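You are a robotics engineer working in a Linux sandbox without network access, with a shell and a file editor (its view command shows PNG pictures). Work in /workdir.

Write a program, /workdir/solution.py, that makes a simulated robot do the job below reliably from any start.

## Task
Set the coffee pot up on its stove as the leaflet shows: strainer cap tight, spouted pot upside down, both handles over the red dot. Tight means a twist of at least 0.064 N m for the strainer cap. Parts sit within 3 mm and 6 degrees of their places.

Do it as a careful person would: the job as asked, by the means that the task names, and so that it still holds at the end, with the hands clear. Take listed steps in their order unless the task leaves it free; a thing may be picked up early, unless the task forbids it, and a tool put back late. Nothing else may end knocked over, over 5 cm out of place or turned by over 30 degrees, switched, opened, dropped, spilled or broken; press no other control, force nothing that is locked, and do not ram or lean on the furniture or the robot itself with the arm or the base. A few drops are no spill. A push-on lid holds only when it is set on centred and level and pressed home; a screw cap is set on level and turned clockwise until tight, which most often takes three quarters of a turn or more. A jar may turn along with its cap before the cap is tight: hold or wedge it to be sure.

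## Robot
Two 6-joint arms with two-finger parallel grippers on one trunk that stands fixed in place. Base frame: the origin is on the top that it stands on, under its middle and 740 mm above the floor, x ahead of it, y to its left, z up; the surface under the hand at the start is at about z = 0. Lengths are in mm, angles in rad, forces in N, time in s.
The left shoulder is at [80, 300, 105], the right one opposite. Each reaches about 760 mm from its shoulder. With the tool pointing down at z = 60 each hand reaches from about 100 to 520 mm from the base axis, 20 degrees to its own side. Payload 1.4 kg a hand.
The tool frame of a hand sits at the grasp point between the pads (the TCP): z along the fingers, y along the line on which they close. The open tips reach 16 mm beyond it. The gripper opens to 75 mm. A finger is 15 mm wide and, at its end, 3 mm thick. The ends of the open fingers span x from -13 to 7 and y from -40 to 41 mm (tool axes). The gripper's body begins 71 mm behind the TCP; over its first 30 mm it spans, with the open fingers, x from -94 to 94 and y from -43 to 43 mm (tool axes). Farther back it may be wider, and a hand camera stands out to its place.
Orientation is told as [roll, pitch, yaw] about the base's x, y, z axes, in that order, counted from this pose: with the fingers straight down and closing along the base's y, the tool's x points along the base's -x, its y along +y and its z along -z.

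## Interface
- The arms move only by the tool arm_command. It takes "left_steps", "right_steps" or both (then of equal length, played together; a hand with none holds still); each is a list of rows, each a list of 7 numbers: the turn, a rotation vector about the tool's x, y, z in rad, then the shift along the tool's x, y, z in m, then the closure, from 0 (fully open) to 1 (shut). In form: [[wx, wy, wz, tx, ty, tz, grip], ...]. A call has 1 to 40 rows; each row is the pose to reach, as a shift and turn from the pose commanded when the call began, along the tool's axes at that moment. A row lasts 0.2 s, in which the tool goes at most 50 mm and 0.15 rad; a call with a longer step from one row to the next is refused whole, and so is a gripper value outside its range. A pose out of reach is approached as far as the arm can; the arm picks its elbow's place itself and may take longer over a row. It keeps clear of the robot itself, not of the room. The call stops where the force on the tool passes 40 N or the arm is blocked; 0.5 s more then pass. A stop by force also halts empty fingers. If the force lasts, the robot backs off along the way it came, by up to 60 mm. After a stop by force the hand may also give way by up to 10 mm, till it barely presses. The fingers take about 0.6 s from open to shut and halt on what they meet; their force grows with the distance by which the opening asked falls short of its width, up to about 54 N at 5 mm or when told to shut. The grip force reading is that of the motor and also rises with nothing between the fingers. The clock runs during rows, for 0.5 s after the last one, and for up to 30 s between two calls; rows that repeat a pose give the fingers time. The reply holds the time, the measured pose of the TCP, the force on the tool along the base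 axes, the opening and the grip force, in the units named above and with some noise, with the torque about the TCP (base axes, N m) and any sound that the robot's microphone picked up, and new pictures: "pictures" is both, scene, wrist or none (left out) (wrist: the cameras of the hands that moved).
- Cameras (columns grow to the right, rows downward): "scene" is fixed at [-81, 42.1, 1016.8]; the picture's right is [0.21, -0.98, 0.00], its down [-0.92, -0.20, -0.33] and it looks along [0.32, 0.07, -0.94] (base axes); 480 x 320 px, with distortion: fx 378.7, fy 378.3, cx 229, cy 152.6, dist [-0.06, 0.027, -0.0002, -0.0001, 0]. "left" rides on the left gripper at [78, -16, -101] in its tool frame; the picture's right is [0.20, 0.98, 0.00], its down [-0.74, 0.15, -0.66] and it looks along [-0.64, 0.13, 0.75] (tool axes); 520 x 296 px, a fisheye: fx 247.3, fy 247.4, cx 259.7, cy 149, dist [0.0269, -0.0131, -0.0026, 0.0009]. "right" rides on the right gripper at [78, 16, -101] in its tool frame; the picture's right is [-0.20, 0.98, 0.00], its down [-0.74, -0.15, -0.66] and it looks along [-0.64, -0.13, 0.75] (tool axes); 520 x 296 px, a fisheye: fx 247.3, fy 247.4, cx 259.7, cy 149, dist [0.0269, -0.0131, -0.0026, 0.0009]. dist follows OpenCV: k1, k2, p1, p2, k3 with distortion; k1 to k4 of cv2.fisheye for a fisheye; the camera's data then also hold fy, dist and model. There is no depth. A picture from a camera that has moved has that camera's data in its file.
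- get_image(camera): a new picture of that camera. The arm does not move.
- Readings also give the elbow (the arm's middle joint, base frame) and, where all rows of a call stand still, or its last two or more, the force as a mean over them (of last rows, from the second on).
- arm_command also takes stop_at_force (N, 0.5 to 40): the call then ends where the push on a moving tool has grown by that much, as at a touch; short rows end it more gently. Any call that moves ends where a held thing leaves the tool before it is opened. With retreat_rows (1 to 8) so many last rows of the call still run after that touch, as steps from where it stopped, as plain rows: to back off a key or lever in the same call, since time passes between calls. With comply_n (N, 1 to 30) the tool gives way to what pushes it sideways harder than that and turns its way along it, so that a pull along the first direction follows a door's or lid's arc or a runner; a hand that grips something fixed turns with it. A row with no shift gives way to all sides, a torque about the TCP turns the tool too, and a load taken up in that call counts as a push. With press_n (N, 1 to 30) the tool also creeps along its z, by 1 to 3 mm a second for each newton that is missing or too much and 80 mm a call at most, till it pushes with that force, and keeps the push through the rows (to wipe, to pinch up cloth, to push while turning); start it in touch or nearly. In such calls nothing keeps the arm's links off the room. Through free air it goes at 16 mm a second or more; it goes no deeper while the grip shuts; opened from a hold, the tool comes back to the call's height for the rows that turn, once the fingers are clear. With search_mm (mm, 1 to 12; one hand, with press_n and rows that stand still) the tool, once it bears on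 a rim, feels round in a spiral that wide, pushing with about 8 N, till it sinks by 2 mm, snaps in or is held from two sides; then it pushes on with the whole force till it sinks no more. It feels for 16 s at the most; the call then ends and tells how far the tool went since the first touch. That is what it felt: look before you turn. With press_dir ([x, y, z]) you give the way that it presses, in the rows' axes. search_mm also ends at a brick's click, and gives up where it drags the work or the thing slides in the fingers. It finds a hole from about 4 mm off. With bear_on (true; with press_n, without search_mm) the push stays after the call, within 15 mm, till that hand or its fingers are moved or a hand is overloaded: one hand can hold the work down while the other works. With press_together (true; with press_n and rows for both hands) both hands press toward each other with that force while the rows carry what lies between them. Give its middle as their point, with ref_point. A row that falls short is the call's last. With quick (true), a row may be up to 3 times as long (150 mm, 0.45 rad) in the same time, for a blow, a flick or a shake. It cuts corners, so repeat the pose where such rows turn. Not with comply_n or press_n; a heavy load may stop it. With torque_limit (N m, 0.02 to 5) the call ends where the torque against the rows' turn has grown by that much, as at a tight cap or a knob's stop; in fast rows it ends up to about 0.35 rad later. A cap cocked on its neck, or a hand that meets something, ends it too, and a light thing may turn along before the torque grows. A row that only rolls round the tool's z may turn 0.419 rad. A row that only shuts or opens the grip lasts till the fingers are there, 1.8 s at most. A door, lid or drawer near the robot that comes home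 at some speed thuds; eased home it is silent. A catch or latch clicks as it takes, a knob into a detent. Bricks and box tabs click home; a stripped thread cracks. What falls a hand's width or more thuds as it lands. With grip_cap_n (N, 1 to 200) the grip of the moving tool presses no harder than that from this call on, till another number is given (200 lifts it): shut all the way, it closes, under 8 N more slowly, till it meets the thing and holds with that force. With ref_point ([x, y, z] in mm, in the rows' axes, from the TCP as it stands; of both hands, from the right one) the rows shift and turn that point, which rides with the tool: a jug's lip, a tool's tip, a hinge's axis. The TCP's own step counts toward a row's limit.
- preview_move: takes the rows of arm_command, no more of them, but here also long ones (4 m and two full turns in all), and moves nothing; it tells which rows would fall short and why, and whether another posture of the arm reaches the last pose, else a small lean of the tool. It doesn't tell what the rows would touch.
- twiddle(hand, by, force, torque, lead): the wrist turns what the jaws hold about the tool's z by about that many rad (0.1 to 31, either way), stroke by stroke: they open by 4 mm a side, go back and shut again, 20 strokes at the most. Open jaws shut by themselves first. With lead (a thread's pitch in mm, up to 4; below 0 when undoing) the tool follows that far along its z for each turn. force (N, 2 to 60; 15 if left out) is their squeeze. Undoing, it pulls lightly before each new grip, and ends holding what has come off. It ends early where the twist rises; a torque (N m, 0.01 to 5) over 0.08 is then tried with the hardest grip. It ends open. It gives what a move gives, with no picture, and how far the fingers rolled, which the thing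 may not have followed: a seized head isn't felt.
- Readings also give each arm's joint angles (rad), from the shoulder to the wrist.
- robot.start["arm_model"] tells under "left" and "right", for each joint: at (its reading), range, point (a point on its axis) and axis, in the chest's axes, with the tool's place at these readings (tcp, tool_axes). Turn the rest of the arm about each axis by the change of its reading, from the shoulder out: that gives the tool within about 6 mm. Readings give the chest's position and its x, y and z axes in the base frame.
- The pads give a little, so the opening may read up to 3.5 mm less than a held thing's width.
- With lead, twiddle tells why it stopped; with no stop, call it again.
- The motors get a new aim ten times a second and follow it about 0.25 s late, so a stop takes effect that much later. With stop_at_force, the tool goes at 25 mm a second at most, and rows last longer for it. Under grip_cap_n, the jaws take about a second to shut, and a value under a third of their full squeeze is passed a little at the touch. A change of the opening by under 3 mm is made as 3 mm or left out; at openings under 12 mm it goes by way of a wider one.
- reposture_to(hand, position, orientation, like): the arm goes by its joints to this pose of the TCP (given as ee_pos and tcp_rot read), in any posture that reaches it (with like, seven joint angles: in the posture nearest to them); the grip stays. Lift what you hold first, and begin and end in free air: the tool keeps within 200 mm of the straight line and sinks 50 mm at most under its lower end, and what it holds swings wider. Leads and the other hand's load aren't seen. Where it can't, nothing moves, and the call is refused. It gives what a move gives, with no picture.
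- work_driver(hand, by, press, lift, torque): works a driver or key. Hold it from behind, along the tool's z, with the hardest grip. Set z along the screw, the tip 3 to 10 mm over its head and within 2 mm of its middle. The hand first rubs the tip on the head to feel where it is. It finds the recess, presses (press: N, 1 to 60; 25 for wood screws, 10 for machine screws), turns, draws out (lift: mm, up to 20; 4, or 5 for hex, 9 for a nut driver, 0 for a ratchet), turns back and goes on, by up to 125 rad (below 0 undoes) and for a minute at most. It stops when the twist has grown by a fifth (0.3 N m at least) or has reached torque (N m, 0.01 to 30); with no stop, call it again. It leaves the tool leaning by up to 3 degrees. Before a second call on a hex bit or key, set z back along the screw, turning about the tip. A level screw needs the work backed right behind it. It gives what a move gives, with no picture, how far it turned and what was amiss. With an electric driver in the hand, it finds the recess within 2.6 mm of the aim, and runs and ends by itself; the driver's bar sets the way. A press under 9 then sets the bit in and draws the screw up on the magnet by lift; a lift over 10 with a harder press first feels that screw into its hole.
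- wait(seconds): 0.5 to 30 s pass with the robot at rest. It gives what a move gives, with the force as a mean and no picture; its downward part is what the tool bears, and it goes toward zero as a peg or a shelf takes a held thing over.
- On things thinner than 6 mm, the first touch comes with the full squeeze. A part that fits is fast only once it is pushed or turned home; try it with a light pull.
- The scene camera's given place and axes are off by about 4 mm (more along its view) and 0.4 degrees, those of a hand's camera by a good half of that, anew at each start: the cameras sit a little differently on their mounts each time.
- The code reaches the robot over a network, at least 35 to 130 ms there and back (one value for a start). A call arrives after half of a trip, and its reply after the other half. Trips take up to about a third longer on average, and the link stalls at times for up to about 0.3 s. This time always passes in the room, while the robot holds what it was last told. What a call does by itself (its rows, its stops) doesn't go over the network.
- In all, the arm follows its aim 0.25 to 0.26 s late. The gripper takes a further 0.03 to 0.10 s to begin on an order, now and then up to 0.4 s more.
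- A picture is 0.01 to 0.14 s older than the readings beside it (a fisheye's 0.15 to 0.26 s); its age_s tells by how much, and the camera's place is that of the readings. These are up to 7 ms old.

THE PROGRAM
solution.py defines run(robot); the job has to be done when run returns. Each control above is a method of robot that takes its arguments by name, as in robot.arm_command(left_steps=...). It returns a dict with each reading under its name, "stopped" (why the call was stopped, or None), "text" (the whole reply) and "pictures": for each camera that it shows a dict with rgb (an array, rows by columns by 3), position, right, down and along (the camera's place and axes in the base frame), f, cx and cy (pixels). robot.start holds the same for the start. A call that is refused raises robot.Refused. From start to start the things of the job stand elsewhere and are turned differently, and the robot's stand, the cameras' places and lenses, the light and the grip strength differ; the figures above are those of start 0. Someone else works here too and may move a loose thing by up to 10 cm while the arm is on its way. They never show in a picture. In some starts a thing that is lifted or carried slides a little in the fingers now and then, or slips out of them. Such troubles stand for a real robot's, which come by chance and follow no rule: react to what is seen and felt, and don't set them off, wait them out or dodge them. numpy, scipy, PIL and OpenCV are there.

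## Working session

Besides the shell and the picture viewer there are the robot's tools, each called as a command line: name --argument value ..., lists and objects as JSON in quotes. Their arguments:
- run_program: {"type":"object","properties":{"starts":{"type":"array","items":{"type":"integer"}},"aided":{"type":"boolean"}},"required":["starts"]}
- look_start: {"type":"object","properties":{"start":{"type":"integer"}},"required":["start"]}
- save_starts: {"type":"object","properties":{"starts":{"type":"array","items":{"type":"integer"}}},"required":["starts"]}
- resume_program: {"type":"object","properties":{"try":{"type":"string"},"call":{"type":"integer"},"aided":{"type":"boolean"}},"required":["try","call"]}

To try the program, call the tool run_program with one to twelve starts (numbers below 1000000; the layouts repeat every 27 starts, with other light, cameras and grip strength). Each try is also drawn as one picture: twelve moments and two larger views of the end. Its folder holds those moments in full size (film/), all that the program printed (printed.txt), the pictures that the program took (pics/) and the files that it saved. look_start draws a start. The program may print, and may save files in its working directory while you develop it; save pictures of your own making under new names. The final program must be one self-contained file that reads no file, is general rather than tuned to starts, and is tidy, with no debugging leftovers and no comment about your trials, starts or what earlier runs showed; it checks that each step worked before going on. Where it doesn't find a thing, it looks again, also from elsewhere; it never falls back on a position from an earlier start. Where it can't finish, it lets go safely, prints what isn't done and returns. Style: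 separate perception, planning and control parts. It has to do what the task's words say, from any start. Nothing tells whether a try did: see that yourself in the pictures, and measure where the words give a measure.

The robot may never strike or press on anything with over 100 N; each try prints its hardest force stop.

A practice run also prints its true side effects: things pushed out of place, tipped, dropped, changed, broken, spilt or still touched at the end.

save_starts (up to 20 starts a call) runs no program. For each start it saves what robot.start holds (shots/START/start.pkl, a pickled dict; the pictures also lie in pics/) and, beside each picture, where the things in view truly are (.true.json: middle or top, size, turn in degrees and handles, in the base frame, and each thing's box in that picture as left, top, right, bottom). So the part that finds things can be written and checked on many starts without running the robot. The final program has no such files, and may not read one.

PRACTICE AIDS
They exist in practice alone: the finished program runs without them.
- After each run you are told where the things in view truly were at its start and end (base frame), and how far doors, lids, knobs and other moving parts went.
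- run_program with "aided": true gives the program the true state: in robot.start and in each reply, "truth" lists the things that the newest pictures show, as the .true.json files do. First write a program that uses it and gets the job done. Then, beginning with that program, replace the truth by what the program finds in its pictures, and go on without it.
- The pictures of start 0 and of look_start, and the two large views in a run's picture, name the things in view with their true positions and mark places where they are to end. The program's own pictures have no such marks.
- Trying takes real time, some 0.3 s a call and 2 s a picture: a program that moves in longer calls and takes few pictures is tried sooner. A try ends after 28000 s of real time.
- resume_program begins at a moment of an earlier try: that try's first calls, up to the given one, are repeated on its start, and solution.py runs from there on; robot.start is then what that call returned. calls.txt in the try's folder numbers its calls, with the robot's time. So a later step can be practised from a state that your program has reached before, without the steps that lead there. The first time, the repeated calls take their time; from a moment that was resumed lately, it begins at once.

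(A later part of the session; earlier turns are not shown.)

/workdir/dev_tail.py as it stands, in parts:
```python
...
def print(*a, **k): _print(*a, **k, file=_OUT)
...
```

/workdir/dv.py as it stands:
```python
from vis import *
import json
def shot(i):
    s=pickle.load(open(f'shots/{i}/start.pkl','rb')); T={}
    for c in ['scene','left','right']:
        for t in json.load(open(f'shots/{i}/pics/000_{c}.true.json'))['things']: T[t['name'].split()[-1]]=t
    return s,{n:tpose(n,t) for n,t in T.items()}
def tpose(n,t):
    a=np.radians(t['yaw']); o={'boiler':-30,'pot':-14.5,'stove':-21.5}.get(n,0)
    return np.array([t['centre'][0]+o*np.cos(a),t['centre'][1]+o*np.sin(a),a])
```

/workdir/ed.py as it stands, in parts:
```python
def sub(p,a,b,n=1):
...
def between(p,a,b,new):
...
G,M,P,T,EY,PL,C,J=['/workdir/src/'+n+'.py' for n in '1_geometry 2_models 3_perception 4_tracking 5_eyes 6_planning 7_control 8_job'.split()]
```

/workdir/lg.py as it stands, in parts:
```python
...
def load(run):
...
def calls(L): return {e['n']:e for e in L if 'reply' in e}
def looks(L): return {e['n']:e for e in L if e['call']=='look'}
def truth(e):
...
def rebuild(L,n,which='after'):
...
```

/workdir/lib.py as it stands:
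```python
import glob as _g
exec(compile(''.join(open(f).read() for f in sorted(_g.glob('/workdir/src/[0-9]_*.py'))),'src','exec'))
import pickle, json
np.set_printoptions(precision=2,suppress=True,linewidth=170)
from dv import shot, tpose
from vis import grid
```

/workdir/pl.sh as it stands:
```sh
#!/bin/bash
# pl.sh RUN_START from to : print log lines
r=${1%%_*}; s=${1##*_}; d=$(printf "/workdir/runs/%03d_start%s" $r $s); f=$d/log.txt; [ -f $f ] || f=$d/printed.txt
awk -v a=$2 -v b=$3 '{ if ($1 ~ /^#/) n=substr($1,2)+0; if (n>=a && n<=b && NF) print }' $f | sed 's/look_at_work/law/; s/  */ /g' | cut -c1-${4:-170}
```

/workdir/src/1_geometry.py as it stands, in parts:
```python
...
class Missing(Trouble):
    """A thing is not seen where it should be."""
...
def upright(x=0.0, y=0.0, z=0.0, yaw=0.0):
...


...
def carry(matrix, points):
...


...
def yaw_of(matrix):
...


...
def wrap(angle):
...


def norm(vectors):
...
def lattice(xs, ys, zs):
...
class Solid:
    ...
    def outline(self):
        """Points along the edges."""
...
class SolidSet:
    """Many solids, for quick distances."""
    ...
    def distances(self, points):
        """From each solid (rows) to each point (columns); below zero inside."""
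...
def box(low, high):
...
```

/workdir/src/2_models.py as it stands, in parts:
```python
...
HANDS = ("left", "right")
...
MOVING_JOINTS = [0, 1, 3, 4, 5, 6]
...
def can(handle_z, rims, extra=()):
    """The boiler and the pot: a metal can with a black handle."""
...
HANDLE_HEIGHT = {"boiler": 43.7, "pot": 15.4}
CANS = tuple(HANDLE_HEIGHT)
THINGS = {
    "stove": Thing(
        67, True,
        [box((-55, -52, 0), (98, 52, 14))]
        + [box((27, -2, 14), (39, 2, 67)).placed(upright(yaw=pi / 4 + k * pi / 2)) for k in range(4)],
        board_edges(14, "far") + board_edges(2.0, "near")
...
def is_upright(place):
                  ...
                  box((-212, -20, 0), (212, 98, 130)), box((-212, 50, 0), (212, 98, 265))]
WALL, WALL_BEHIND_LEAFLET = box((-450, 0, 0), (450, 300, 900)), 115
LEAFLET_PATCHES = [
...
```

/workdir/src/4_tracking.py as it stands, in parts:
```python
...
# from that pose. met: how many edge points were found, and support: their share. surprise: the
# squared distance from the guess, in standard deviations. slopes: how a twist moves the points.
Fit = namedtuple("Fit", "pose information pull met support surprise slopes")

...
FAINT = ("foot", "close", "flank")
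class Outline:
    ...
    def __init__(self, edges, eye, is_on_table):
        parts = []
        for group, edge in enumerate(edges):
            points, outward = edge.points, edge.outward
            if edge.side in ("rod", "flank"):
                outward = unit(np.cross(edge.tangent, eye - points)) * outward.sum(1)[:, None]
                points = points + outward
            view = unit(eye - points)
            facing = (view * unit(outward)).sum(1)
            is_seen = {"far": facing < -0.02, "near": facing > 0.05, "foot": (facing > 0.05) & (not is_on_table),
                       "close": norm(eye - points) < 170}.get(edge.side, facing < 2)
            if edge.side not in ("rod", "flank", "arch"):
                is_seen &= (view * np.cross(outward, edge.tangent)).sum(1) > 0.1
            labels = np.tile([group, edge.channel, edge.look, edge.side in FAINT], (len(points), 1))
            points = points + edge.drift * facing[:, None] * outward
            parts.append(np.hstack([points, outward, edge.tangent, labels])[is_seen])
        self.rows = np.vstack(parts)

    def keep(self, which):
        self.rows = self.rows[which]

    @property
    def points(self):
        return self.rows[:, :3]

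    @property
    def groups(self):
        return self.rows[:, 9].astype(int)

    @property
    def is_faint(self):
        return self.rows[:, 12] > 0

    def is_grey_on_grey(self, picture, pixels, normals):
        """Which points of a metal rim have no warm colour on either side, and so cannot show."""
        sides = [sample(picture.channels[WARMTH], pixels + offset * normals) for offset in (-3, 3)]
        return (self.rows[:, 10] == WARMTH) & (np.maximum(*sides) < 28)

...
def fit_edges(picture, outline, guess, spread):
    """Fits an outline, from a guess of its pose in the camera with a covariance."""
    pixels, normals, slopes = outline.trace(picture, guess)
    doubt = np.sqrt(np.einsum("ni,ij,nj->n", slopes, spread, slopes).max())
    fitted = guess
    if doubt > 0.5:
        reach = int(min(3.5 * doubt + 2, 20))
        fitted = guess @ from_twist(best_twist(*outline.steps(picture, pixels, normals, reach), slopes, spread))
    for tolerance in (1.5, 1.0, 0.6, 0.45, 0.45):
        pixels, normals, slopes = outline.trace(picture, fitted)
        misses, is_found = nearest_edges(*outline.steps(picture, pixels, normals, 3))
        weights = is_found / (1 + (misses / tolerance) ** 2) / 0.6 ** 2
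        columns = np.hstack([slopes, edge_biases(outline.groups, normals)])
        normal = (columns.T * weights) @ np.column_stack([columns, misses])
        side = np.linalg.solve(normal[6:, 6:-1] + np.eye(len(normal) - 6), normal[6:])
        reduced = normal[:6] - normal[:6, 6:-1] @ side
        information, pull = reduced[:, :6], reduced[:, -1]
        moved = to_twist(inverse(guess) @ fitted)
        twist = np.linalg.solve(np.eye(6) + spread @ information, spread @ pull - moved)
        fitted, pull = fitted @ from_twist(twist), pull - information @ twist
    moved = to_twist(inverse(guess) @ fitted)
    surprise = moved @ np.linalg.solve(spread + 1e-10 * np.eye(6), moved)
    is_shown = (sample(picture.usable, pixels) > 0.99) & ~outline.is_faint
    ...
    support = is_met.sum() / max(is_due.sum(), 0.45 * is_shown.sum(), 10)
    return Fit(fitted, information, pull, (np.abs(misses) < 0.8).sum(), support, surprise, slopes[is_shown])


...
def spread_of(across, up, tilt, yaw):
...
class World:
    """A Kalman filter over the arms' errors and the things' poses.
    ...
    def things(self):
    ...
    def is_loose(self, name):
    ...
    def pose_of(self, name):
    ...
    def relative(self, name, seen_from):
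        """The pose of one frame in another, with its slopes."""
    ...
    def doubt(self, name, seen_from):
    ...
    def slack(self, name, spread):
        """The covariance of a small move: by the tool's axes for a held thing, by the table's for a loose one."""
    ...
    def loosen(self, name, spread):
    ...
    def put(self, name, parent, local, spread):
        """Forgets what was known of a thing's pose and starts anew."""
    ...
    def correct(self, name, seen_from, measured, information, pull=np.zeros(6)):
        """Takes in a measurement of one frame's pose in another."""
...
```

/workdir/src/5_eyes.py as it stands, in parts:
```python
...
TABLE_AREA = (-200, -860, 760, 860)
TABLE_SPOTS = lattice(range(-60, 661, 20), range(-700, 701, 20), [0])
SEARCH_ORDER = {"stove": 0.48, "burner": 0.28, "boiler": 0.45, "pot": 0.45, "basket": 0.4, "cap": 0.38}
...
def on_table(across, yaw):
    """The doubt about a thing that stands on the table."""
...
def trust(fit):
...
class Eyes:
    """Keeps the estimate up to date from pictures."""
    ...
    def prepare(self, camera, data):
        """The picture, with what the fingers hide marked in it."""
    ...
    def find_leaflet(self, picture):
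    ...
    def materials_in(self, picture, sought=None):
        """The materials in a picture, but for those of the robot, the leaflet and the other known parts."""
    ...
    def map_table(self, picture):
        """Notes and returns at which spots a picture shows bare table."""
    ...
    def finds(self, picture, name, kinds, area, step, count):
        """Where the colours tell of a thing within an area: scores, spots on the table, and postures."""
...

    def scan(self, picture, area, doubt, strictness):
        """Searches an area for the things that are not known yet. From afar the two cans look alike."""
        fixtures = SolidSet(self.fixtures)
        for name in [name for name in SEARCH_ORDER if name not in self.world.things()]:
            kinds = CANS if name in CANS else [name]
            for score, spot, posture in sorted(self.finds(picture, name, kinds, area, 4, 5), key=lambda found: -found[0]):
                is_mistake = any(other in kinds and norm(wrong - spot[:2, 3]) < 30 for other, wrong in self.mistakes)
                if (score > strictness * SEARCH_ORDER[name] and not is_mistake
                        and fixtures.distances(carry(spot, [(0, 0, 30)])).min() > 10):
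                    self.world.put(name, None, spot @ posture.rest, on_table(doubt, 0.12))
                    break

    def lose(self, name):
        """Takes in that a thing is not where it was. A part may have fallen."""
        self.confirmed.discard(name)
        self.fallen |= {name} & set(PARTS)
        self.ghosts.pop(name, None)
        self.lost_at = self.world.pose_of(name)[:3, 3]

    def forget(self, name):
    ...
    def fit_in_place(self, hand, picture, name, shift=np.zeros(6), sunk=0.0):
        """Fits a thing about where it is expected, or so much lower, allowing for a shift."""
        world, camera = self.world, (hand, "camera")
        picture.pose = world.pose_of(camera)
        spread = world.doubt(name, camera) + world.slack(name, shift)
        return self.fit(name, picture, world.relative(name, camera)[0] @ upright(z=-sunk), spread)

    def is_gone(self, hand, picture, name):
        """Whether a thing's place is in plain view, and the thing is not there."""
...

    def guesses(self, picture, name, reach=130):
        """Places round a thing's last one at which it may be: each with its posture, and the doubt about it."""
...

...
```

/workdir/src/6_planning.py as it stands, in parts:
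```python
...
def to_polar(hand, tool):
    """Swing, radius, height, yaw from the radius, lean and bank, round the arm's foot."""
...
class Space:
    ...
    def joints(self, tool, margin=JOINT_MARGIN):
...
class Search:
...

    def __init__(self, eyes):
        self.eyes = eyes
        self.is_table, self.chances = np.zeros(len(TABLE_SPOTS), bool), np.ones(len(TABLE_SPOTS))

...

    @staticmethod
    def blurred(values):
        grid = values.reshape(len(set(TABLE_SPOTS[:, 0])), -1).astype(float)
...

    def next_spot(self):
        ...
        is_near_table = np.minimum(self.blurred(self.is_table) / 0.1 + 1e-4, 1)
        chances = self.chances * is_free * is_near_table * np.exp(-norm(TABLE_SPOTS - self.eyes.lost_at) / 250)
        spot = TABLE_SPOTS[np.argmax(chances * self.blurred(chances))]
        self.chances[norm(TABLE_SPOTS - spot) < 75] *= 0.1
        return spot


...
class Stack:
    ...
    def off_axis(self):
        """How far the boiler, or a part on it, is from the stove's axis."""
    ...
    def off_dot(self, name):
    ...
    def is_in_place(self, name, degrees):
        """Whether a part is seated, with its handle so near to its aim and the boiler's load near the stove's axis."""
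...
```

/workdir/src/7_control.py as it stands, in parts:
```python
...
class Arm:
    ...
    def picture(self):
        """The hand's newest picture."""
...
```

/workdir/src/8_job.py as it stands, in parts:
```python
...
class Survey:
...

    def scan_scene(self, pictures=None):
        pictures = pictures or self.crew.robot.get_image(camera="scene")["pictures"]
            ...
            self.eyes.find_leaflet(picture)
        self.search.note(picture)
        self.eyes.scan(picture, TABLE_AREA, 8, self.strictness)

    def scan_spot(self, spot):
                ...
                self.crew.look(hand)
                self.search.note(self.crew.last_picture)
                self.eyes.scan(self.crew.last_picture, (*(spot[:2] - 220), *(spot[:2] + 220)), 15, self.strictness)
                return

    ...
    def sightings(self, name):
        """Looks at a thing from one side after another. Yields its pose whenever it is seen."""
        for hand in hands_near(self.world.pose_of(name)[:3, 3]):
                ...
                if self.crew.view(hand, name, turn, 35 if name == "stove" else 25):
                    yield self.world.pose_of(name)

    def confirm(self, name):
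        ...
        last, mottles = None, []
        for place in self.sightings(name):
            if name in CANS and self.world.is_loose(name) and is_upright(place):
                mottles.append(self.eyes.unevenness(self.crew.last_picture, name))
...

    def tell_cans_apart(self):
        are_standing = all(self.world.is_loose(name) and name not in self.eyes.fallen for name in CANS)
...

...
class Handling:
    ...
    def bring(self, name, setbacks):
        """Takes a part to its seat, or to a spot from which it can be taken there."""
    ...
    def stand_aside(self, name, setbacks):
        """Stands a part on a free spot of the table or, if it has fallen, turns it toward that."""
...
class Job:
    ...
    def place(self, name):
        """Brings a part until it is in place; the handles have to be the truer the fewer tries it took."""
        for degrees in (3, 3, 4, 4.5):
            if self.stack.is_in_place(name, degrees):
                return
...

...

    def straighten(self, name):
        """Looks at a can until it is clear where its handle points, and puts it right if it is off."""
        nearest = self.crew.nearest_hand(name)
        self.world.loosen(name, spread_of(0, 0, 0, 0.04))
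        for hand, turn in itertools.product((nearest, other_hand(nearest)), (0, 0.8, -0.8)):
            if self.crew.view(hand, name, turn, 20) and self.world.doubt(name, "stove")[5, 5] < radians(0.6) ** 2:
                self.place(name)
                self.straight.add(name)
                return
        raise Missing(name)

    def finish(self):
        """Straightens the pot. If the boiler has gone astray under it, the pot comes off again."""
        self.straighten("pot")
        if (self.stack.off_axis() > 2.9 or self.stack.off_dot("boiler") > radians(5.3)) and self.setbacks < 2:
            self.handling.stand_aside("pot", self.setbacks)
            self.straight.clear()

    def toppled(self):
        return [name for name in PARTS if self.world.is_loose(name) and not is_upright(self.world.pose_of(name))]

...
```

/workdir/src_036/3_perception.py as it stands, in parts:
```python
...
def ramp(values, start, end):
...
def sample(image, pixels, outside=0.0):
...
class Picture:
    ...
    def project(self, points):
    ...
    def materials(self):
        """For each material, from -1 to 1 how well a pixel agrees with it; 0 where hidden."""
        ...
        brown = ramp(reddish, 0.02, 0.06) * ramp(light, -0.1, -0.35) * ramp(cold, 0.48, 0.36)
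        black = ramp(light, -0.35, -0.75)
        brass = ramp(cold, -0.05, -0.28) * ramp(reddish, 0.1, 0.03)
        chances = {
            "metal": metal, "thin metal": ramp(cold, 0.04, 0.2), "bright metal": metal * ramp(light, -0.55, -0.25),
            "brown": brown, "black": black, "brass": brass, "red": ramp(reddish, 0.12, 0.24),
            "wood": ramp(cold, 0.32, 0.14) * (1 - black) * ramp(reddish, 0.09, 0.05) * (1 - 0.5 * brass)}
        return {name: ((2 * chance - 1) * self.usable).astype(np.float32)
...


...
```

```bash
cd /workdir && cat > t_stop.py <<'E'
from lg import *
for a in sys.argv[1:]:
    run,n=a.split(':'); n=int(n); L=load(run); C=calls(L)
    print('==',a)
    for k in range(n-3,n+1):
        c=C[k]; r=c['reply']; hand=[h for h in HANDS if h+'_steps' in c['args']]
        if not hand: print(k,c['call']); continue
        h=hand[0]; print(k,c['where'][:18],h[0],'pos',r[h+'_ee_pos'],'F',r[h+'_wrist_force'],'T',r[h+'_wrist_torque'],'w',r[h+'_gripper_width'],r[h+'_gripper_force'],'lean %.2f'%to_polar(h,c['cmd'][h])[4] if c['cmd'][h] is not None else '', truth(c).get('basket',np.zeros(1)).round(0))
E
python3 t_stop.py 39_48:69 39_53:88 39_56:76 38_43:$(grep -m1 'passed its limit' runs/038_start43/log.txt | cut -d' ' -f1 | tr -d '#') 32_35:150 31_19:58
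```

```text
== 39_48:69
66 reach_for<take<bri l pos [301.7, 216.3, 102.2] F [0.2, 0.3, 0.2] T [0.02, -0.02, 0.03] w 74.5 0.0 lean 0.31 [ 307.  222.    0.   68. -133.    0.]
67 reach_for<take<bri l pos [306.7, 218.2, 77.3] F [-0.4, -0.1, -0.8] T [-0.02, -0.05, 0.0] w 74.5 0.0 lean 0.31 [ 307.  222.    0.   68. -133.    0.]
68 grip<take<bring l pos [306.6, 217.8, 77.3] F [-0.9, -0.5, -1.2] T [-0.01, -0.02, -0.04] w 53.4 0.0 lean 0.31 [ 307.  222.    0.   68. -133.    0.]
69 grip<take<bring l pos [308.8, 216.7, 80.9] F [0.5, 0.0, 1.3] T [0.02, 0.01, -0.01] w 44.1 34.2 lean 0.31 [ 309.  222.    1.   71. -136.    2.]
== 39_53:88
85 home_in<reach_for< r pos [307.8, -164.1, 70.0] F [-0.5, -0.5, -1.0] T [0.04, -0.03, -0.07] w 75.1 0.2 lean 0.33 [ 308. -159.    0.   68.  118.    0.]
86 grip<take<bring r pos [307.7, -163.9, 70.1] F [0.7, 0.8, -0.5] T [-0.04, 0.01, 0.0] w 53.9 0.1 lean 0.33 [ 308. -159.    0.   68.  118.    0.]
87 grip<take<bring r pos [307.9, -164.1, 70.1] F [0.7, 1.6, 0.9] T [-0.02, 0.04, -0.02] w 48.7 49.0 lean 0.33 [ 309. -158.    0.   68.  117.    0.]
88 lift<bring<place r pos [311.7, -162.5, 75.2] F [1.7, 1.0, 1.8] T [-0.01, 0.03, -0.01] w 44.1 31.0 lean 0.34 [ 313. -156.    3.   72.  115.    1.]
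== 39_56:76
73 home_in<reach_for< l pos [432.9, 242.0, 79.2] F [-1.9, 0.1, -0.9] T [0.0, -0.05, -0.01] w 74.5 0.1 lean 0.37 [ 434.  244.    0.   68. -159.    0.]
74 home_in<reach_for< l pos [433.0, 242.4, 79.3] F [-2.9, 1.2, -1.8] T [0.03, -0.05, 0.01] w 74.5 0.1 lean 0.37 [ 434.  244.    0.   68. -159.    0.]
75 home_in<reach_for< l pos [433.9, 241.6, 79.2] F [2.0, -0.4, 0.0] T [-0.01, 0.01, -0.01] w 74.5 0.0 lean 0.37 [ 434.  244.    0.   68. -159.    0.]
76 grip<take<bring l pos [434.3, 241.2, 78.7] F [2.4, -0.8, 1.8] T [0.01, 0.09, -0.01] w 54.0 48.6 lean 0.37 [ 434.  245.    0.   69. -153.    0.]
== 38_43:36
33 home_in<reach_for< l pos [432.9, 447.3, 78.4] F [-2.0, -0.7, -1.5] T [0.0, -0.03, -0.03] w 75.0 0.2 lean 0.32 [434. 442.   0.  68.   8.   0.]
34 grip<take l pos [432.8, 447.6, 78.3] F [-0.9, -1.5, 0.2] T [0.0, 0.0, -0.02] w 54.3 0.1 lean 0.33 [434. 442.   0.  68.   8.   0.]
35 grip<take l pos [432.8, 448.0, 78.4] F [-1.0, 0.3, -0.2] T [0.01, -0.01, -0.03] w 48.6 54.2 lean 0.32 [434. 442.   0.  68.   9.   0.]
36  l pos [432.9, 448.7, 82.6] F [2.1, 0.5, 0.4] T [-0.02, 0.0, -0.01] w 43.8 45.5 lean 0.32 [436. 442.   3.  72.   9.   1.]
== 32_35:150
147 reach_for<bring<pl r pos [22.6, -105.0, 79.4] F [-0.6, 1.6, 0.1] T [0.0, -0.01, -0.06] w 74.9 0.0 lean 0.31 [  37. -115.    0.   68. -170.    0.]
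148 home_in<reach_for< r pos [22.4, -104.7, 79.1] F [-0.6, 1.5, 0.2] T [-0.04, -0.01, -0.03] w 74.9 0.0 lean 0.31 [  37. -115.    0.   68. -170.    0.]
149 grip<bring<place r pos [21.7, -104.9, 80.0] F [0.5, 1.2, -0.7] T [0.02, 0.02, 0.03] w 53.9 0.0 lean 0.32 [  37. -115.    0.   68. -170.    0.]
150 grip<bring<place r pos [21.0, -101.8, 83.9] F [0.1, 1.2, 1.8] T [-0.02, 0.03, 0.01] w 44.1 27.3 lean 0.31 [  36. -111.    2.   72. -170.    1.]
== 31_19:58
55 reach_for<bring<pl l pos [324.3, 426.8, 99.4] F [3.2, 1.4, 0.8] T [-0.08, 0.08, 0.02] w 75.0 0.1 lean 0.38 [340. 424.   0.  68.  74.   0.]
56 reach_for<bring<pl l pos [335.0, 428.2, 76.1] F [1.1, 0.2, 0.9] T [-0.03, 0.05, -0.04] w 75.0 0.1 lean 0.38 [340. 424.   0.  68.  74.   0.]
57 grip<bring<place l pos [334.9, 428.0, 76.1] F [1.6, 1.3, 0.5] T [-0.04, 0.04, -0.02] w 54.4 0.0 lean 0.39 [340. 424.   0.  68.  74.   0.]
58 grip<bring<place l pos [335.1, 429.0, 77.8] F [0.4, 0.4, 1.7] T [0.01, 0.02, 0.02] w 46.4 0.1 lean 0.39 [343. 425.   0.  68.  73.   0.]
```

```bash
cd /workdir && cp -r src src_039 && cat ed.py && cat > p1.py <<'E'
from ed import *
sub(M,'box((-450, 0, 0), (450, 300, 900)), 115','box((-1500, 0, 0), (1500, 900, 900)), 115')
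sub(P,'''# squared distance from the guess, in standard deviations. slopes: how a twist moves the points.
Fit = namedtuple("Fit", "pose information pull met support surprise slopes")''','''# squared distance from the guess, in standard deviations. slopes: how a twist moves the points.
Fit = namedtuple("Fit", "pose information pull met support surprise slopes has_handle")''') if 0 else None
sub(T,'''Fit = namedtuple("Fit", "pose information pull met support surprise slopes")''','''Fit = namedtuple("Fit", "pose information pull met support surprise slopes has_handle")''')
sub(T,'''            labels = np.tile([group, edge.channel, edge.look, edge.side in FAINT], (len(points), 1))''',
'''            labels = np.tile([group, edge.channel, edge.look, edge.side in FAINT, edge.side == "rod"], (len(points), 1))''')
sub(T,'''    def is_grey_on_grey(''','''    @property
    def is_handle(self):
        return self.rows[:, 13] > 0

    def is_grey_on_grey(''')
sub(T,'''    return Fit(fitted, information, pull, (np.abs(misses) < 0.8).sum(), support, surprise, slopes[is_shown])''',
'''    has_handle = (is_met & outline.is_handle).sum() >= max(0.6 * (is_shown & outline.is_handle).sum(), 11)
    return Fit(fitted, information, pull, (np.abs(misses) < 0.8).sum(), support, surprise, slopes[is_shown], has_handle)''')
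E
python3 p1.py; cat > t_h.py <<'E'
from lg import *
import collections
st=collections.defaultdict(list); rnd=np.random.default_rng(0)
for d in sorted(glob.glob('runs/039_*')):
    run='39_'+d.split('start')[1]; L=load(run); C=calls(L); K=looks(L)
    for n,k in K.items():
        wh=C[n]['where']
        for name in k['first'][:1]:
            if name in CANS and name in k['seen'] and ('sightings' in wh or 'straighten<' in wh[:12] or 'confirm' in wh):
                w,ey,h,p=rebuild(L,n)
                if not is_upright(w.pose_of(name)): continue
                f=ey.fit_in_place(h,p,name); key=(name,wh.split('<')[0])
                if f is None: continue
                st[key].append(f.has_handle)
                if not f.has_handle: print(run,n,key,'no handle %.2f'%f.support,len(f.slopes))
                v=w.value[name].copy()
                for t in rnd.uniform(0.5,5.8,6):
                    w.value[name]=v@upright(yaw=t); g=ey.fit_in_place(h,p,name,spread_of(0,0,0,0.06))
                    st['wrong'].append(bool(g and g.has_handle))
                    if g and g.has_handle: print('  FALSE',run,n,name,'%.2f'%t)
print({k:(sum(v),len(v)) for k,v in st.items()})
E
python3 t_h.py
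```

```text
def sub(p,a,b,n=1):
    s=open(p).read(); assert s.count(a)>=1,(p,a); open(p,'w').write(s.replace(a,b) if n==0 else s.replace(a,b,n))
def between(p,a,b,new):
    s=open(p).read(); i=s.index(a); j=s.index(b,i) if b else len(s); open(p,'w').write(s[:i]+new+s[j:])
G,M,P,T,EY,PL,C,J=['/workdir/src/'+n+'.py' for n in '1_geometry 2_models 3_perception 4_tracking 5_eyes 6_planning 7_control 8_job'.split()]
39_39 15 ('pot', 'sightings') no handle 0.91 81
39_39 16 ('pot', 'sightings') no handle 0.82 82
39_39 23 ('boiler', 'sightings') no handle 0.84 84
39_39 24 ('boiler', 'sightings') no handle 0.86 76
  FALSE 39_40 33 pot 4.06
39_48 24 ('pot', 'sightings') no handle 0.89 76
39_48 26 ('boiler', 'sightings') no handle 0.79 88
39_48 27 ('boiler', 'sightings') no handle 0.74 88
39_48 281 ('pot', 'straighten') no handle 0.74 88
39_48 282 ('pot', 'straighten') no handle 0.72 88
  FALSE 39_48 282 pot 2.69
39_49 12 ('boiler', 'sightings') no handle 0.77 88
39_49 13 ('boiler', 'sightings') no handle 0.69 88
39_49 77 ('pot', 'sightings') no handle 0.79 86
39_49 78 ('pot', 'sightings') no handle 0.70 88
  FALSE 39_49 78 pot 1.17
  FALSE 39_49 296 pot 2.32
  FALSE 39_49 296 pot 2.17
39_51 21 ('boiler', 'sightings') no handle 0.74 88
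  FALSE 39_51 21 boiler 1.18
39_51 22 ('boiler', 'sightings') no handle 0.71 86
39_52 17 ('pot', 'sightings') no handle 0.94 70
39_52 18 ('pot', 'sightings') no handle 0.81 80
39_52 23 ('boiler', 'sightings') no handle 0.77 88
39_52 24 ('boiler', 'sightings') no handle 0.84 80
39_54 21 ('boiler', 'sightings') no handle 0.83 85
39_54 22 ('boiler', 'sightings') no handle 0.74 88
  FALSE 39_54 28 pot 2.59
39_54 29 ('pot', 'sightings') no handle 0.88 83
  FALSE 39_55 23 pot 4.87
39_55 24 ('pot', 'sightings') no handle 0.96 77
39_56 17 ('pot', 'sightings') no handle 0.80 88
  FALSE 39_56 17 pot 1.42
39_56 18 ('pot', 'sightings') no handle 0.75 88
39_56 23 ('boiler', 'sightings') no handle 0.80 88
39_56 24 ('boiler', 'sightings') no handle 0.73 88
39_57 17 ('pot', 'sightings') no handle 0.80 87
  FALSE 39_57 17 pot 5.65
39_57 18 ('pot', 'sightings') no handle 0.80 87
39_57 23 ('boiler', 'sightings') no handle 0.77 88
39_57 24 ('boiler', 'sightings') no handle 0.73 88
{('pot', 'sightings'): (np.int64(13), 26), 'wrong': (10, 486), ('boiler', 'sightings'): (np.int64(14), 30), ('boiler', 'straighten'): (np.int64(11), 11), ('pot', 'straighten'): (np.int64(12), 14)}
```

```bash
cd /workdir && cat > p2.py <<'E'
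from ed import *
sub(EY,'''    def guesses(self, picture, name, reach=130):''','''    def finds_handle(self, hand, picture, name):
        """Whether a can's handle is made out. If it is not where it is expected, it is sought all round the can."""
        world, camera, leeway = self.world, (hand, "camera"), spread_of(1, 0, 0, 0.06)
        picture.pose, materials = world.pose_of(camera), self.materials_in(picture, name)
        black = materials["black"] - np.maximum(materials["brown"], 0)
        handle, turns = lattice(range(52, 85, 4), [0], [HANDLE_HEIGHT[name]]), np.arange(90) * pi / 45
        blackness = sample(black, picture.project([carry(world.pose_of(name) @ upright(yaw=turn), handle)
                                                   for turn in turns])).mean(1)
        for k in (0, blackness.argmax()):
            turned = upright(yaw=turns[k])
            fit = self.fit(name, picture, world.relative(name, camera)[0] @ turned,
                           world.doubt(name, camera) + world.slack(name, leeway * (k > 0)))
            if blackness[k] > 0 and trust(fit) > 0.6 and fit.has_handle:
                if k > 0:
                    world.value[name] = world.value[name] @ turned
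                    world.loosen(name, leeway)
                    world.correct(name, camera, fit.pose, fit.information, fit.pull)
                return True
        return False

    def guesses(self, picture, name, reach=130):''')
sub(P,'''        black = ramp(light, -0.35, -0.75)
''','''        dark = ramp(light, -0.35, -0.75)
''')
sub(P,'''"brown": brown, "black": black, "brass": brass,''','''"brown": brown, "black": np.maximum(dark, metal * ramp(light, -0.1, -0.4)), "brass": brass,
           ''')
sub(P,'(1 - black)','(1 - dark)')
E
python3 p2.py; sed -n '/def materials/,/^# ====/p' src/3_perception.py; cat > t_h.py <<'E'
from lg import *
import collections,copy
st=collections.defaultdict(lambda:[0,0]); rnd=np.random.default_rng(0)
for d in sorted(glob.glob('runs/039_*')):
    run='39_'+d.split('start')[1]; L=load(run); C=calls(L); K=looks(L)
    first=min(e['n'] for e in L if e['call']=='checkpoint')
    for n,k in K.items():
        wh=C[n]['where'].split('<')[0]
        for name in k['first'][:1]:
            if name in CANS and name in k['seen'] and wh in ('sightings','straighten','reach_for','confirm'):
                w,ey,h,p=rebuild(L,n); T=truth(C[n])
                if name not in T or not is_upright(w.pose_of(name)) or norm(T[name][:2]-w.pose_of(name)[:2,3])>25: continue
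                v=w.value[name].copy(); cov=w.covariance.copy(); vals=dict(w.value)
                for t in (0,*rnd.uniform(0.3,6,2)):
                    w.value=dict(vals); w.covariance=cov.copy(); w.value[name]=v@upright(yaw=t)
                    ok=ey.finds_handle(h,p,name); err=np.degrees(wrap(yaw_of(w.pose_of(name))-radians(T[name][4])))
                    s=st[name,wh,t>0]; s[0]+=ok; s[1]+=1
                    if ok and abs(err)>4: print('  FALSE',run,n,name,wh,'t %.2f err %.0f'%(t,err))
                    if not ok and t==0 and wh!='reach_for': print('miss',run,n,name,wh)
for k,v in sorted(st.items()): print(k,v)
E
python3 t_h.py
```

```text
    def materials(self):
        """For each material, from -1 to 1 how well a pixel agrees with it; 0 where hidden."""
        red, green, blue = np.moveaxis(np.log(cv2.GaussianBlur(self.balanced, (0, 0), 0.5)), -1, 0)
        light, cold = green, blue - red
        reddish = red - green + 0.35 * cold
        metal = ramp(cold, 0.2, 0.4)
        brown = ramp(reddish, 0.02, 0.06) * ramp(light, -0.1, -0.35) * ramp(cold, 0.48, 0.36)
        dark = ramp(light, -0.35, -0.75)
        brass = ramp(cold, -0.05, -0.28) * ramp(reddish, 0.1, 0.03)
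        chances = {
            "metal": metal, "thin metal": ramp(cold, 0.04, 0.2), "bright metal": metal * ramp(light, -0.55, -0.25),
            "brown": brown, "black": np.maximum(dark, metal * ramp(light, -0.1, -0.4)), "brass": brass,
            "red": ramp(reddish, 0.12, 0.24),
            "wood": ramp(cold, 0.32, 0.14) * (1 - dark) * ramp(reddish, 0.09, 0.05) * (1 - 0.5 * brass)}
        return {name: ((2 * chance - 1) * self.usable).astype(np.float32)
                for name, chance in chances.items()}


# ======================================================================================
miss 39_49 248 boiler straighten
miss 39_49 296 pot straighten
miss 39_56 236 boiler straighten
('boiler', 'reach_for', False) [58, 65]
('boiler', 'reach_for', np.True_) [120, 130]
('boiler', 'sightings', False) [14, 14]
('boiler', 'sightings', np.True_) [28, 28]
('boiler', 'straighten', False) [11, 13]
('boiler', 'straighten', np.True_) [22, 26]
('pot', 'reach_for', False) [14, 60]
('pot', 'reach_for', np.True_) [30, 120]
('pot', 'sightings', False) [10, 10]
('pot', 'sightings', np.True_) [20, 20]
('pot', 'straighten', False) [13, 14]
('pot', 'straighten', np.True_) [25, 28]
```

```bash
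cd /workdir && cat > p3.py <<'E'
from ed import *
between(EY,'    def scan(self, picture, area, doubt, strictness):','    def lose(self, name):','''    def scan(self, picture, area, doubt, strictness):
        """Searches an area for the things that are not known yet. From afar the two cans look alike.

        Returns the scores and spots of the signs that are too faint to be believed.
        """
        fixtures, signs = SolidSet(self.fixtures), []
        for name in [name for name in SEARCH_ORDER if name not in self.world.things()]:
            kinds = CANS if name in CANS else [name]
            for score, spot, posture in sorted(self.finds(picture, name, kinds, area, 4, 5), key=lambda found: -found[0]):
                is_mistake = any(other in kinds and norm(wrong - spot[:2, 3]) < 30 for other, wrong in self.mistakes)
                if is_mistake or fixtures.distances(carry(spot, [(0, 0, 30)])).min() < 10:
                    continue
                if score > strictness * SEARCH_ORDER[name]:
                    self.world.put(name, None, spot @ posture.rest, on_table(doubt, 0.12))
                    break
                signs.append((score, spot[:3, 3]))
        return signs

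''')
between(PL,'        self.is_table, self.chances = np.zeros','    @staticmethod\n    def blurred','''        self.is_table = np.zeros(len(TABLE_SPOTS), bool)
        self.chances, self.signs = np.ones(len(TABLE_SPOTS)), np.zeros(len(TABLE_SPOTS))

    def note(self, picture, signs):
        """Takes in where a picture shows bare table, and where it shows faint signs of a missing thing."""
        is_bare = self.eyes.map_table(picture)
        self.is_table |= is_bare
        self.chances[is_bare] *= 0.1
        for score, spot in signs:
            self.signs = np.maximum(self.signs, score * (norm(TABLE_SPOTS - spot) < 35))

''')
sub(PL,'''        chances = self.chances * is_free * is_near_table * np.exp(-norm(TABLE_SPOTS - self.eyes.lost_at) / 250)
        spot = TABLE_SPOTS[np.argmax(chances * self.blurred(chances))]
        self.chances[norm(TABLE_SPOTS - spot) < 75] *= 0.1
''','''        liking = np.exp(12 * self.signs - norm(TABLE_SPOTS - self.eyes.lost_at) / 250)
        chances = self.chances * is_free * is_near_table * liking
        spot = TABLE_SPOTS[np.argmax(chances * self.blurred(chances))]
        is_searched = norm(TABLE_SPOTS - spot) < 75
        self.chances[is_searched] *= 0.1
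        self.signs[is_searched] = 0
''')
sub(J,'''        self.search.note(picture)
        self.eyes.scan(picture, TABLE_AREA, 8, self.strictness)
''','''        self.scan(picture, TABLE_AREA, 8)
''')
sub(J,'''                self.search.note(self.crew.last_picture)
                self.eyes.scan(self.crew.last_picture, (*(spot[:2] - 220), *(spot[:2] + 220)), 15, self.strictness)
''','''                self.scan(self.crew.last_picture, (*(spot[:2] - 220), *(spot[:2] + 220)), 15)
''')
sub(J,'''    def scan_scene(self, pictures=None):''','''    def scan(self, picture, area, doubt):
        self.search.note(picture, self.eyes.scan(picture, area, doubt, self.strictness))

    def scan_scene(self, pictures=None):''')
sub(J,'''Yields its pose whenever it is seen."""''','''Yields the hand whenever it is seen."""''')
sub(J,'''                    yield self.world.pose_of(name)
''','''                    yield hand
''')
sub(J,'''        for place in self.sightings(name):
''','''        for _ in self.sightings(name):
            place = self.world.pose_of(name)
''')
sub(J,'''    def tell_cans_apart(self):''','''    def make_out_handle(self, name, doubt=np.inf):
        """Looks at a can until its handle is seen, and its turn from the stove's is known within a doubt."""
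        for hand in self.sightings(name):
            if (self.eyes.finds_handle(hand, self.crew.last_picture, name)
                    and self.world.doubt(name, "stove")[5, 5] < doubt ** 2):
                return
        raise Missing(name)

    def tell_cans_apart(self):''')
between(J,'    def straighten(self, name):','    def toppled(self):','''    def straighten(self, name):
        """Sees afresh where a can's handle points, and sets the can on anew if it is off."""
        self.world.loosen(name, spread_of(0, 0, 0, 0.04))
        self.survey.make_out_handle(name, radians(0.6))
        if self.stack.is_in_place(name, min(3 + self.setbacks / 2, 5)):
            self.straight.add(name)
        else:
            self.handling.bring(name, self.setbacks)

    def finish(self):
        """Straightens the pot. If the boiler has gone astray under it, the pot comes off again."""
        self.straighten("pot")
        is_astray = self.stack.off_axis() > 2.9 or self.stack.off_dot("boiler") > radians(5.3)
        if "pot" in self.straight and is_astray and self.setbacks < 3:
            self.handling.stand_aside("pot", self.setbacks)
            self.straight.clear()

''')
sub(J,'''        for degrees in (3, 3, 4, 4.5):
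''','''        if name in CANS and self.world.is_loose(name):
            self.survey.make_out_handle(name)
        for degrees in (3, 3, 4, 4.5):
''')
E
python3 p3.py; cat t_det.py; cat dry.sh
```

```text
from lib import *
import time,sys
s,T=shot(0)
for h in HANDS:
    q=np.array(s[h+'_joint angles'])[MOVING_JOINTS]; t=tool_pose(h,q); print(t[:3,3]-s[h+'_ee_pos'],np.abs(joints_for(h,t)-q).max(),to_twist(inverse(t@CAMERA_IN_TOOL[h])@Picture(s['pictures'][h]).pose)*[1,1,1,1e3,1e3,1e3])
AREA=(-150,-850,800,850); ims=[]; t0=time.time()
for i in range(int(sys.argv[1]),int(sys.argv[2])):
    s,T=shot(i); p=Picture(s['pictures']['scene'])
    for h in HANDS: p.mask_balls(arm_balls(h,np.array(s[h+'_joint angles'])[MOVING_JOINTS],finger_balls(75)))
    p.mask_solids(MAST+ARM_STANDS); M=p.materials(); out='%2d'%i
    f=find(p,M,LEAFLET_PATCHES,(-500,-1000,1000,1000),12,90,0.2)[0]
    out+=' leaf %.2f'%f.score+(' %3.0f %3.0f'%(hypot(f.x-T['leaflet'][0],f.y-T['leaflet'][1]),np.degrees(wrap(f.yaw-T['leaflet'][2]))) if 'leaflet' in T else ' (%d %d %d)'%(f.x,f.y,np.degrees(f.yaw)))
    p.mask_solids([x.placed(upright(f.x,f.y,0,f.yaw)) for x in LEAFLET_SOLIDS]); M=p.materials()
    im=(s['pictures']['scene']['rgb'][...,::-1]*(0.55+0.45*p.usable[...,None])).astype(np.uint8).copy()
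    for n,th in THINGS.items():
        fs=find(p,M,th.patches,AREA,4,48 if th.has_yaw else 1,count=4)
        def lab(f):
            for k in THINGS:
                if hypot(f.x-T[k][0],f.y-T[k][1])<(25 if k==n else 45): return k
            return '?'
        tr=[f.score for f in fs if lab(f)==n]; fa=[f for f in fs if lab(f)=='?']; ot=[f for f in fs if lab(f) not in (n,'?')]
        out+=' | %s %4s ?%5.2f o%5.2f'%(n[:3],'%.2f'%tr[0] if tr else '-',fa[0].score if fa else -1,ot[0].score if ot else -1)
    print(out); ims.append(im)
print(time.time()-t0)
cv2.imwrite('v/a.png',grid(ims[8:17],3))
export OMP_NUM_THREADS=1; a=("$@"); n=$(( (${#a[@]}+1)/2 ))
(python3 t_dry.py ${a[@]:0:$n} > v/d1.txt 2>&1 &  python3 t_dry.py ${a[@]:$n} > v/d2.txt 2>&1; wait); cat v/d1.txt v/d2.txt | grep -v '^ *$' | cut -c1-230
```

```bash
cd /workdir && cat > t_can.py <<'E'
from lib import *
import sys
tr=[];fa=[]
for i in range(0,67):
    s,T=shot(i); w=World(); ey=Eyes(w)
    for h in HANDS: w.joints[h]=np.array(s[h+'_joint angles'])[MOVING_JOINTS]
    p=ey.prepare('scene',s['pictures']['scene']); ey.find_leaflet(p)
    f=sorted(ey.finds(p,'boiler',CANS,TABLE_AREA,4,5),key=lambda f:-f[0])
    for n in CANS:
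        if n in T:
            x=[a[0] for a in f if norm(a[1][:2,3]-T[n][:2])<25]; tr.append(x[0] if x else 0)
    x=[(a[0],min((norm(a[1][:2,3]-T[n][:2]),n) for n in THINGS if n in T)) for a in f if all(norm(a[1][:2,3]-T[n][:2])>60 for n in CANS if n in T)]
    fa.append(x[0][0] if x else 0)
    if x and x[0][0]>0.4: print(i,'false',x[0])
tr=np.array(tr);fa=np.array(fa)
print('true >.45',(tr>.45).sum(),'>.3',(tr>.3).sum(),'>.1',(tr>.1).sum(),len(tr),'false pct',np.percentile(fa,[50,90,100]))
E
export OMP_NUM_THREADS=1; (python3 t_can.py > v/o1.txt &) ; sed "s#from lib import \*#exec(open('lib.py').read().replace('/src/','/src_039/'))#" t_can.py > t_can0.py; python3 t_can0.py; sleep 5; echo new; cat v/o1.txt
```

```text
11 false (0.40108495007768086, (np.float64(401.8697960345721), 'pot'))
21 false (0.45653418550718233, (np.float64(11.180339887498949), 'basket'))
23 false (0.4402547916394529, (np.float64(27.586228448267445), 'cap'))
true >.45 119 >.3 123 >.1 130 134 false pct [0.298 0.367 0.457]
new
0 false (0.44285529191120127, (np.float64(124.06027157166467), 'boiler'))
1 false (0.48888102859682325, (np.float64(355.0352095215346), 'burner'))
2 false (0.47087045784208625, (np.float64(271.5363695713707), 'basket'))
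3 false (0.4591797323883701, (np.float64(296.71416422816253), 'pot'))
4 false (0.4546323461226057, (np.float64(252.17852116467992), 'pot'))
5 false (0.4411176987363356, (np.float64(272.4657161125021), 'pot'))
11 false (0.4597295994691756, (np.float64(241.47256572952548), 'basket'))
12 false (0.46482779080424413, (np.float64(221.02036105300343), 'cap'))
13 false (0.4708104389989425, (np.float64(223.4062102557664), 'boiler'))
15 false (0.5078441340501199, (np.float64(391.0051150560565), 'burner'))
18 false (0.42954740657421464, (np.float64(8.06225774829855), 'cap'))
20 false (0.427448103405352, (np.float64(333.76788341600513), 'burner'))
21 false (0.45664894683862645, (np.float64(11.180339887498949), 'basket'))
23 false (0.45787855819934875, (np.float64(324.0385779502188), 'burner'))
27 false (0.4911922423583161, (np.float64(374.54238745434407), 'burner'))
29 false (0.43948248652127997, (np.float64(269.9637132975217), 'pot'))
31 false (0.5160876708007954, (np.float64(263.36683219184215), 'pot'))
34 false (0.5095498313169581, (np.float64(175.30829986055994), 'burner'))
35 false (0.4262660816386808, (np.float64(297.7334530427071), 'pot'))
36 false (0.4478229453630799, (np.float64(291.05325973092965), 'cap'))
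38 false (0.5007821343527951, (np.float64(431.7437373026101), 'pot'))
39 false (0.5179354123491313, (np.float64(306.6859142510461), 'pot'))
42 false (0.5228801266585384, (np.float64(323.5753389861471), 'burner'))
43 false (0.440884098021197, (np.float64(267.16499496555906), 'stove'))
44 false (0.5042841597207823, (np.float64(201.03979705520993), 'basket'))
46 false (0.5076905848964206, (np.float64(217.26711670199887), 'basket'))
47 false (0.4944324200492837, (np.float64(349.33222010000736), 'burner'))
48 false (0.4890908243227855, (np.float64(208.11251069108664), 'boiler'))
55 false (0.4435971659381095, (np.float64(269.1115010548602), 'cap'))
58 false (0.4956429040386162, (np.float64(253.76293938213485), 'pot'))
61 false (0.5075027930088569, (np.float64(204.82105060491816), 'boiler'))
63 false (0.40388250838467493, (np.float64(147.0177200055975), 'pot'))
66 false (0.475382422930074, (np.float64(324.9988461517979), 'pot'))
true >.45 120 >.3 124 >.1 130 134 false pct [0.394 0.506 0.523]
```

```bash
cd /workdir && cat > p4.py <<'E'
from ed import *
sub(P,'        dark = ramp(light, -0.35, -0.75)\n','        black = ramp(light, -0.35, -0.75)\n')
sub(P,'''"brown": brown, "black": np.maximum(dark, metal * ramp(light, -0.1, -0.4)), "brass": brass,
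            "red": ramp(reddish, 0.12, 0.24),''','''"brown": brown, "black": black, "dark grey": np.maximum(black, metal * ramp(light, -0.1, -0.4)) * (1 - brown),
            "brass": brass, "red": ramp(reddish, 0.12, 0.24),''')
sub(P,'(1 - dark)','(1 - black)')
sub(EY,'''        picture.pose, materials = world.pose_of(camera), self.materials_in(picture, name)
        black = materials["black"] - np.maximum(materials["brown"], 0)
        handle, turns = lattice(range(52, 85, 4), [0], [HANDLE_HEIGHT[name]]), np.arange(90) * pi / 45
        blackness = sample(black, picture.project([carry(world.pose_of(name) @ upright(yaw=turn), handle)
                                                   for turn in turns])).mean(1)
        for k in (0, blackness.argmax()):''','''        picture.pose = world.pose_of(camera)
        handle, turns = lattice(range(52, 85, 4), [0], [HANDLE_HEIGHT[name]]), np.arange(90) * pi / 45
        pixels = picture.project([carry(world.pose_of(name) @ upright(yaw=turn), handle) for turn in turns])
        darkness = sample(self.materials_in(picture, name)["dark grey"], pixels).mean(1)
        for k in (0, darkness.argmax()):''')
sub(EY,'if blackness[k] > 0','if darkness[k] > 0')
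E
python3 p4.py; python3 t_h.py
```

```text
miss 39_49 248 boiler straighten
miss 39_49 296 pot straighten
miss 39_56 236 boiler straighten
('boiler', 'reach_for', False) [58, 65]
('boiler', 'reach_for', np.True_) [120, 130]
('boiler', 'sightings', False) [14, 14]
('boiler', 'sightings', np.True_) [28, 28]
('boiler', 'straighten', False) [11, 13]
('boiler', 'straighten', np.True_) [22, 26]
('pot', 'reach_for', False) [14, 60]
('pot', 'reach_for', np.True_) [29, 120]
('pot', 'sightings', False) [10, 10]
('pot', 'sightings', np.True_) [20, 20]
('pot', 'straighten', False) [13, 14]
('pot', 'straighten', np.True_) [23, 28]
```

```bash
cd /workdir && ./pl.sh 39_48 96 150 175 | grep -v press
```

```text
#96 leave_on_stove l basket | bas 0.83/86/0 sto 0.96/70/1 boi 1.00/18/0 MISS [ 0.4 -0.2 0.1] y-0.0 t0.1 true [0.7 0.6 0. ] y-0 t0
#96 checkpoint the cap on the basket
#97 check l cap | cap 1.00/64/0 
#98 check l cap | cap 0.86/64/1 
#99 check l cap | cap 0.69/64/1 
#100 home_in l cap | cap 0.70/64/3 
#102 grip l cap | cap 0.69/45/0 cap 0.75/44/0 
#103 lift l cap | cap 0.93/45/1 
#103 checkpoint cap held left lean -0.30 merit 20
#105 law l cap | cap 0.92/44/0 sto 0.66/32/0 boi 1.00/17/11 MISS [ 2.4 2.3 19.2] y0.0 t0.4 true [ 0.2 2. 18.8] y0 t0
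#106 law l cap | cap 0.92/46/0 sto 0.57/35/0 boi 1.00/17/1 bas 0.55/20/3 MISS [ 0.2 -0.2 10.7] y0.0 t0.1 true [-4.1 -0.5 9.8] y0 t1
#107 law l cap | cap 0.88/47/0 sto 0.64/36/0 boi 1.00/17/0 bas 0.00/20/2 MISS [-1.4 0.5 7.2] y0.0 t0.2 true [-5. 0.6 6.8] y0 t1
#108 law l cap | cap 0.96/47/0 sto 0.64/36/0 boi 1.00/17/0 bas 0.82/20/1 MISS [-0.6 0. 6.5] y0.0 t0.3 true [-5.1 -0.4 5.8] y0 t1
#109 law l cap | cap 0.92/47/0 sto 0.76/34/0 boi 0.89/19/0 MISS [1.6 0. 3.5] y0.0 t0.9 true [-3. 0.4 3.8] y0 t1
#110 law l cap | cap 0.93/47/0 sto 0.73/33/0 boi 0.88/17/2 MISS [ 1.7 -0.2 6.6] y0.0 t0.3 true [-5.1 -0.4 6.8] y0 t0
#110 TROUBLE ('the boiler has been pushed off its seat',) back_out<seat<put_on<bring<place<place_cap
Setback: the boiler has been pushed off its seat
#113 put_down l cap | cap 0.89/47/1 sto 0.71/52/1 
#119 put_down l cap | cap 0.55/64/0 sto 0.73/51/2 
#119 checkpoint the boiler on the posts
#120 check l boiler | boi 1.00/18/2 sto 0.95/55/1 bas 0.79/86/0 cap 0.92/64/0 MISS [-2.2 0.4 0.1] y-1.7 t0.7 true [-1.3 0.1 0. ] y2 t0
#121 check l boiler | boi 1.00/16/2 sto 0.86/56/1 bas 0.72/86/2 cap 0.97/64/1 pot 1.00/17/0 MISS [-2. 0.5 0.2] y-1.8 t0.5 true [-1.3 0.1 0. ] y2 t0
#122 check l boiler | sto 0.94/51/0 bas 0.52/84/2 cap 0.98/64/0 NOT SEEN {'boiler'} MISS [-1.9 0.4 0.2] y-1.8 t0.4 true [-1.3 0.1 0. ] y2 t0
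#123 home_in l boiler | boi 0.00/13/3 boi 1.00/13/0 sto 0.92/53/1 bas 0.36/84/29 cap 0.88/64/0 MISS [-0.2 0.8 -0.3] y-1.8 t2.0 true [-1.3 0.1 0. ] y2 t0
#124 home_in l boiler | boi 1.00/14/3 sto 0.90/51/1 bas 0.28/84/28 cap 0.89/64/0 MISS [-0.8 0.7 0.6] y-1.8 t1.8 true [-1.3 0.1 0. ] y2 t0
#125 home_in l boiler | boi 0.71/14/3 boi 1.00/14/0 sto 0.88/51/3 bas 0.42/85/1 cap 0.89/64/1 MISS [-0.4 0.8 -0.4] y-1.8 t2.0 true [-1.3 0.1 0. ] y2 t0
#127 grip l boiler | boi 1.00/13/1 sto 0.91/47/0 bas 0.28/60/22 cap 0.94/64/0 pot 0.97/33/0 MISS [ 0.2 1.6 -0.4] y-1.5 t2.0 true [-0.2 1.5 0. ] y1 t0
#128 law l boiler,stove | boi 1.00/13/0 sto 0.94/48/0 bas 0.28/61/2 cap 0.83/64/0 pot 1.00/40/0 MISS [ 0.3 1.6 14.4] y-0.1 t1.7 true [-0. 1.4 14. ] y3 t0
#129 law l boiler,stove | boi 1.00/13/0 sto 0.94/49/1 bas 0.28/61/1 cap 0.97/64/0 pot 0.95/38/1 MISS [-0.7 -0.6 14.8] y-0.1 t2.1 true [-1.3 -0.4 14. ] y3 t0
#130 law l boiler,stove | boi 1.00/13/0 sto 0.94/48/1 bas 0.28/61/2 cap 0.97/64/0 pot 0.97/40/0 MISS [-0.6 2.6 12.5] y0.0 t2.0 true [-0.9 2.5 11. ] y3 t1
#131 law l boiler,stove | boi 1.00/13/0 sto 0.89/47/0 bas 0.32/61/2 cap 0.97/64/0 pot 1.00/40/0 MISS [-0.4 1.5 12.6] y0.1 t1.9 true [-1. 1.5 12. ] y3 t0
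#132 law l boiler,stove | boi 1.00/13/0 sto 0.94/47/0 bas 0.30/61/1 cap 0.94/64/0 pot 1.00/40/0 MISS [-0.3 1. 13.3] y0.1 t2.0 true [-0.2 0.4 12. ] y3 t0
#133 law l boiler,stove | boi 1.00/13/0 sto 0.88/49/0 bas 0.32/61/2 cap 0.98/64/0 pot 1.00/38/0 MISS [-0.1 -0.3 14.6] y-0.3 t2.0 true [-0.3 -0.6 13. ] y3 t0
#134 law l boiler,stove | boi 1.00/13/0 sto 0.89/47/1 bas 0.27/60/21 cap 0.95/64/0 pot 1.00/39/1 MISS [ 0.8 -1.2 6.8] y0.0 t1.7 true [ 0.7 -0.7 6. ] y3 t0
#135 law l boiler,stove | boi 1.00/13/0 sto 0.91/46/0 bas 0.30/60/23 cap 0.84/64/0 pot 1.00/36/0 MISS [ 0.2 -0.6 0.6] y-0.3 t2.0 true [ 0.7 -0.7 -1. ] y3 t0
#138 leave_on_stove l boiler | boi 1.00/27/1 sto 0.92/53/1 bas 0.67/85/10 cap 0.91/64/0 pot 1.00/29/0 MISS [ 0.7 -0.8 0. ] y-1.2 t-0.0 true [-0.3 -0.6 0. ] y3 t0
#138 checkpoint the cap on the basket
#139 check l cap | cap 0.84/64/1 sto 0.72/25/0 boi 1.00/18/0 bas 0.76/33/3 
#140 check l cap | cap 0.92/64/0 sto 0.90/21/0 
#141 check l cap | cap 0.73/64/1 sto 1.00/19/0 
#143 grip l cap | cap 0.90/42/1 sto 1.00/19/1 
#144 lift l cap | cap 1.00/42/0 sto 1.00/24/0 
#144 checkpoint cap held left lean 0.12 merit 37
#145 law l cap | cap 1.00/42/0 sto 0.90/68/0 boi 1.00/22/0 bas 0.75/55/1 MISS [ 1.9 -0.3 20.5] y-0.0 t0.3 true [ 2. -0.2 20.8] y-0 t0
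#146 law l cap | cap 1.00/42/0 sto 0.89/71/1 boi 1.00/16/0 bas 0.68/37/1 MISS [ 1.1 0.5 11.2] y-0.0 t0.1 true [ 1. -0.1 10.8] y-0 t0
#147 law l cap | cap 1.00/42/0 sto 0.92/71/0 boi 1.00/15/0 bas 0.61/36/1 MISS [0.5 0.7 6.9] y-0.0 t0.1 true [0. 0. 5.8] y-0 t0
#148 law l cap | cap 1.00/42/0 sto 0.89/71/1 boi 1.00/17/0 bas 0.57/37/1 pot 1.00/72/1 MISS [ 0.8 -1.1 6.7] y-0.0 t0.2 true [ 0.9 -1.1 6.8] y-0 t0
#149 law l cap | cap 1.00/42/0 sto 0.89/72/0 boi 1.00/17/0 bas 0.73/37/0 MISS [-0.4 -0.9 7. ] y-0.0 t0.2 true [-1.1 -0.9 6.8] y-0 t0
#150 law l cap | cap 1.00/42/0 sto 0.90/72/3 boi 1.00/14/0 bas 0.86/35/1 MISS [-1.3 1.8 6.6] y-0.0 t0.4 true [-1.9 1.2 5.8] y-0 t1
```

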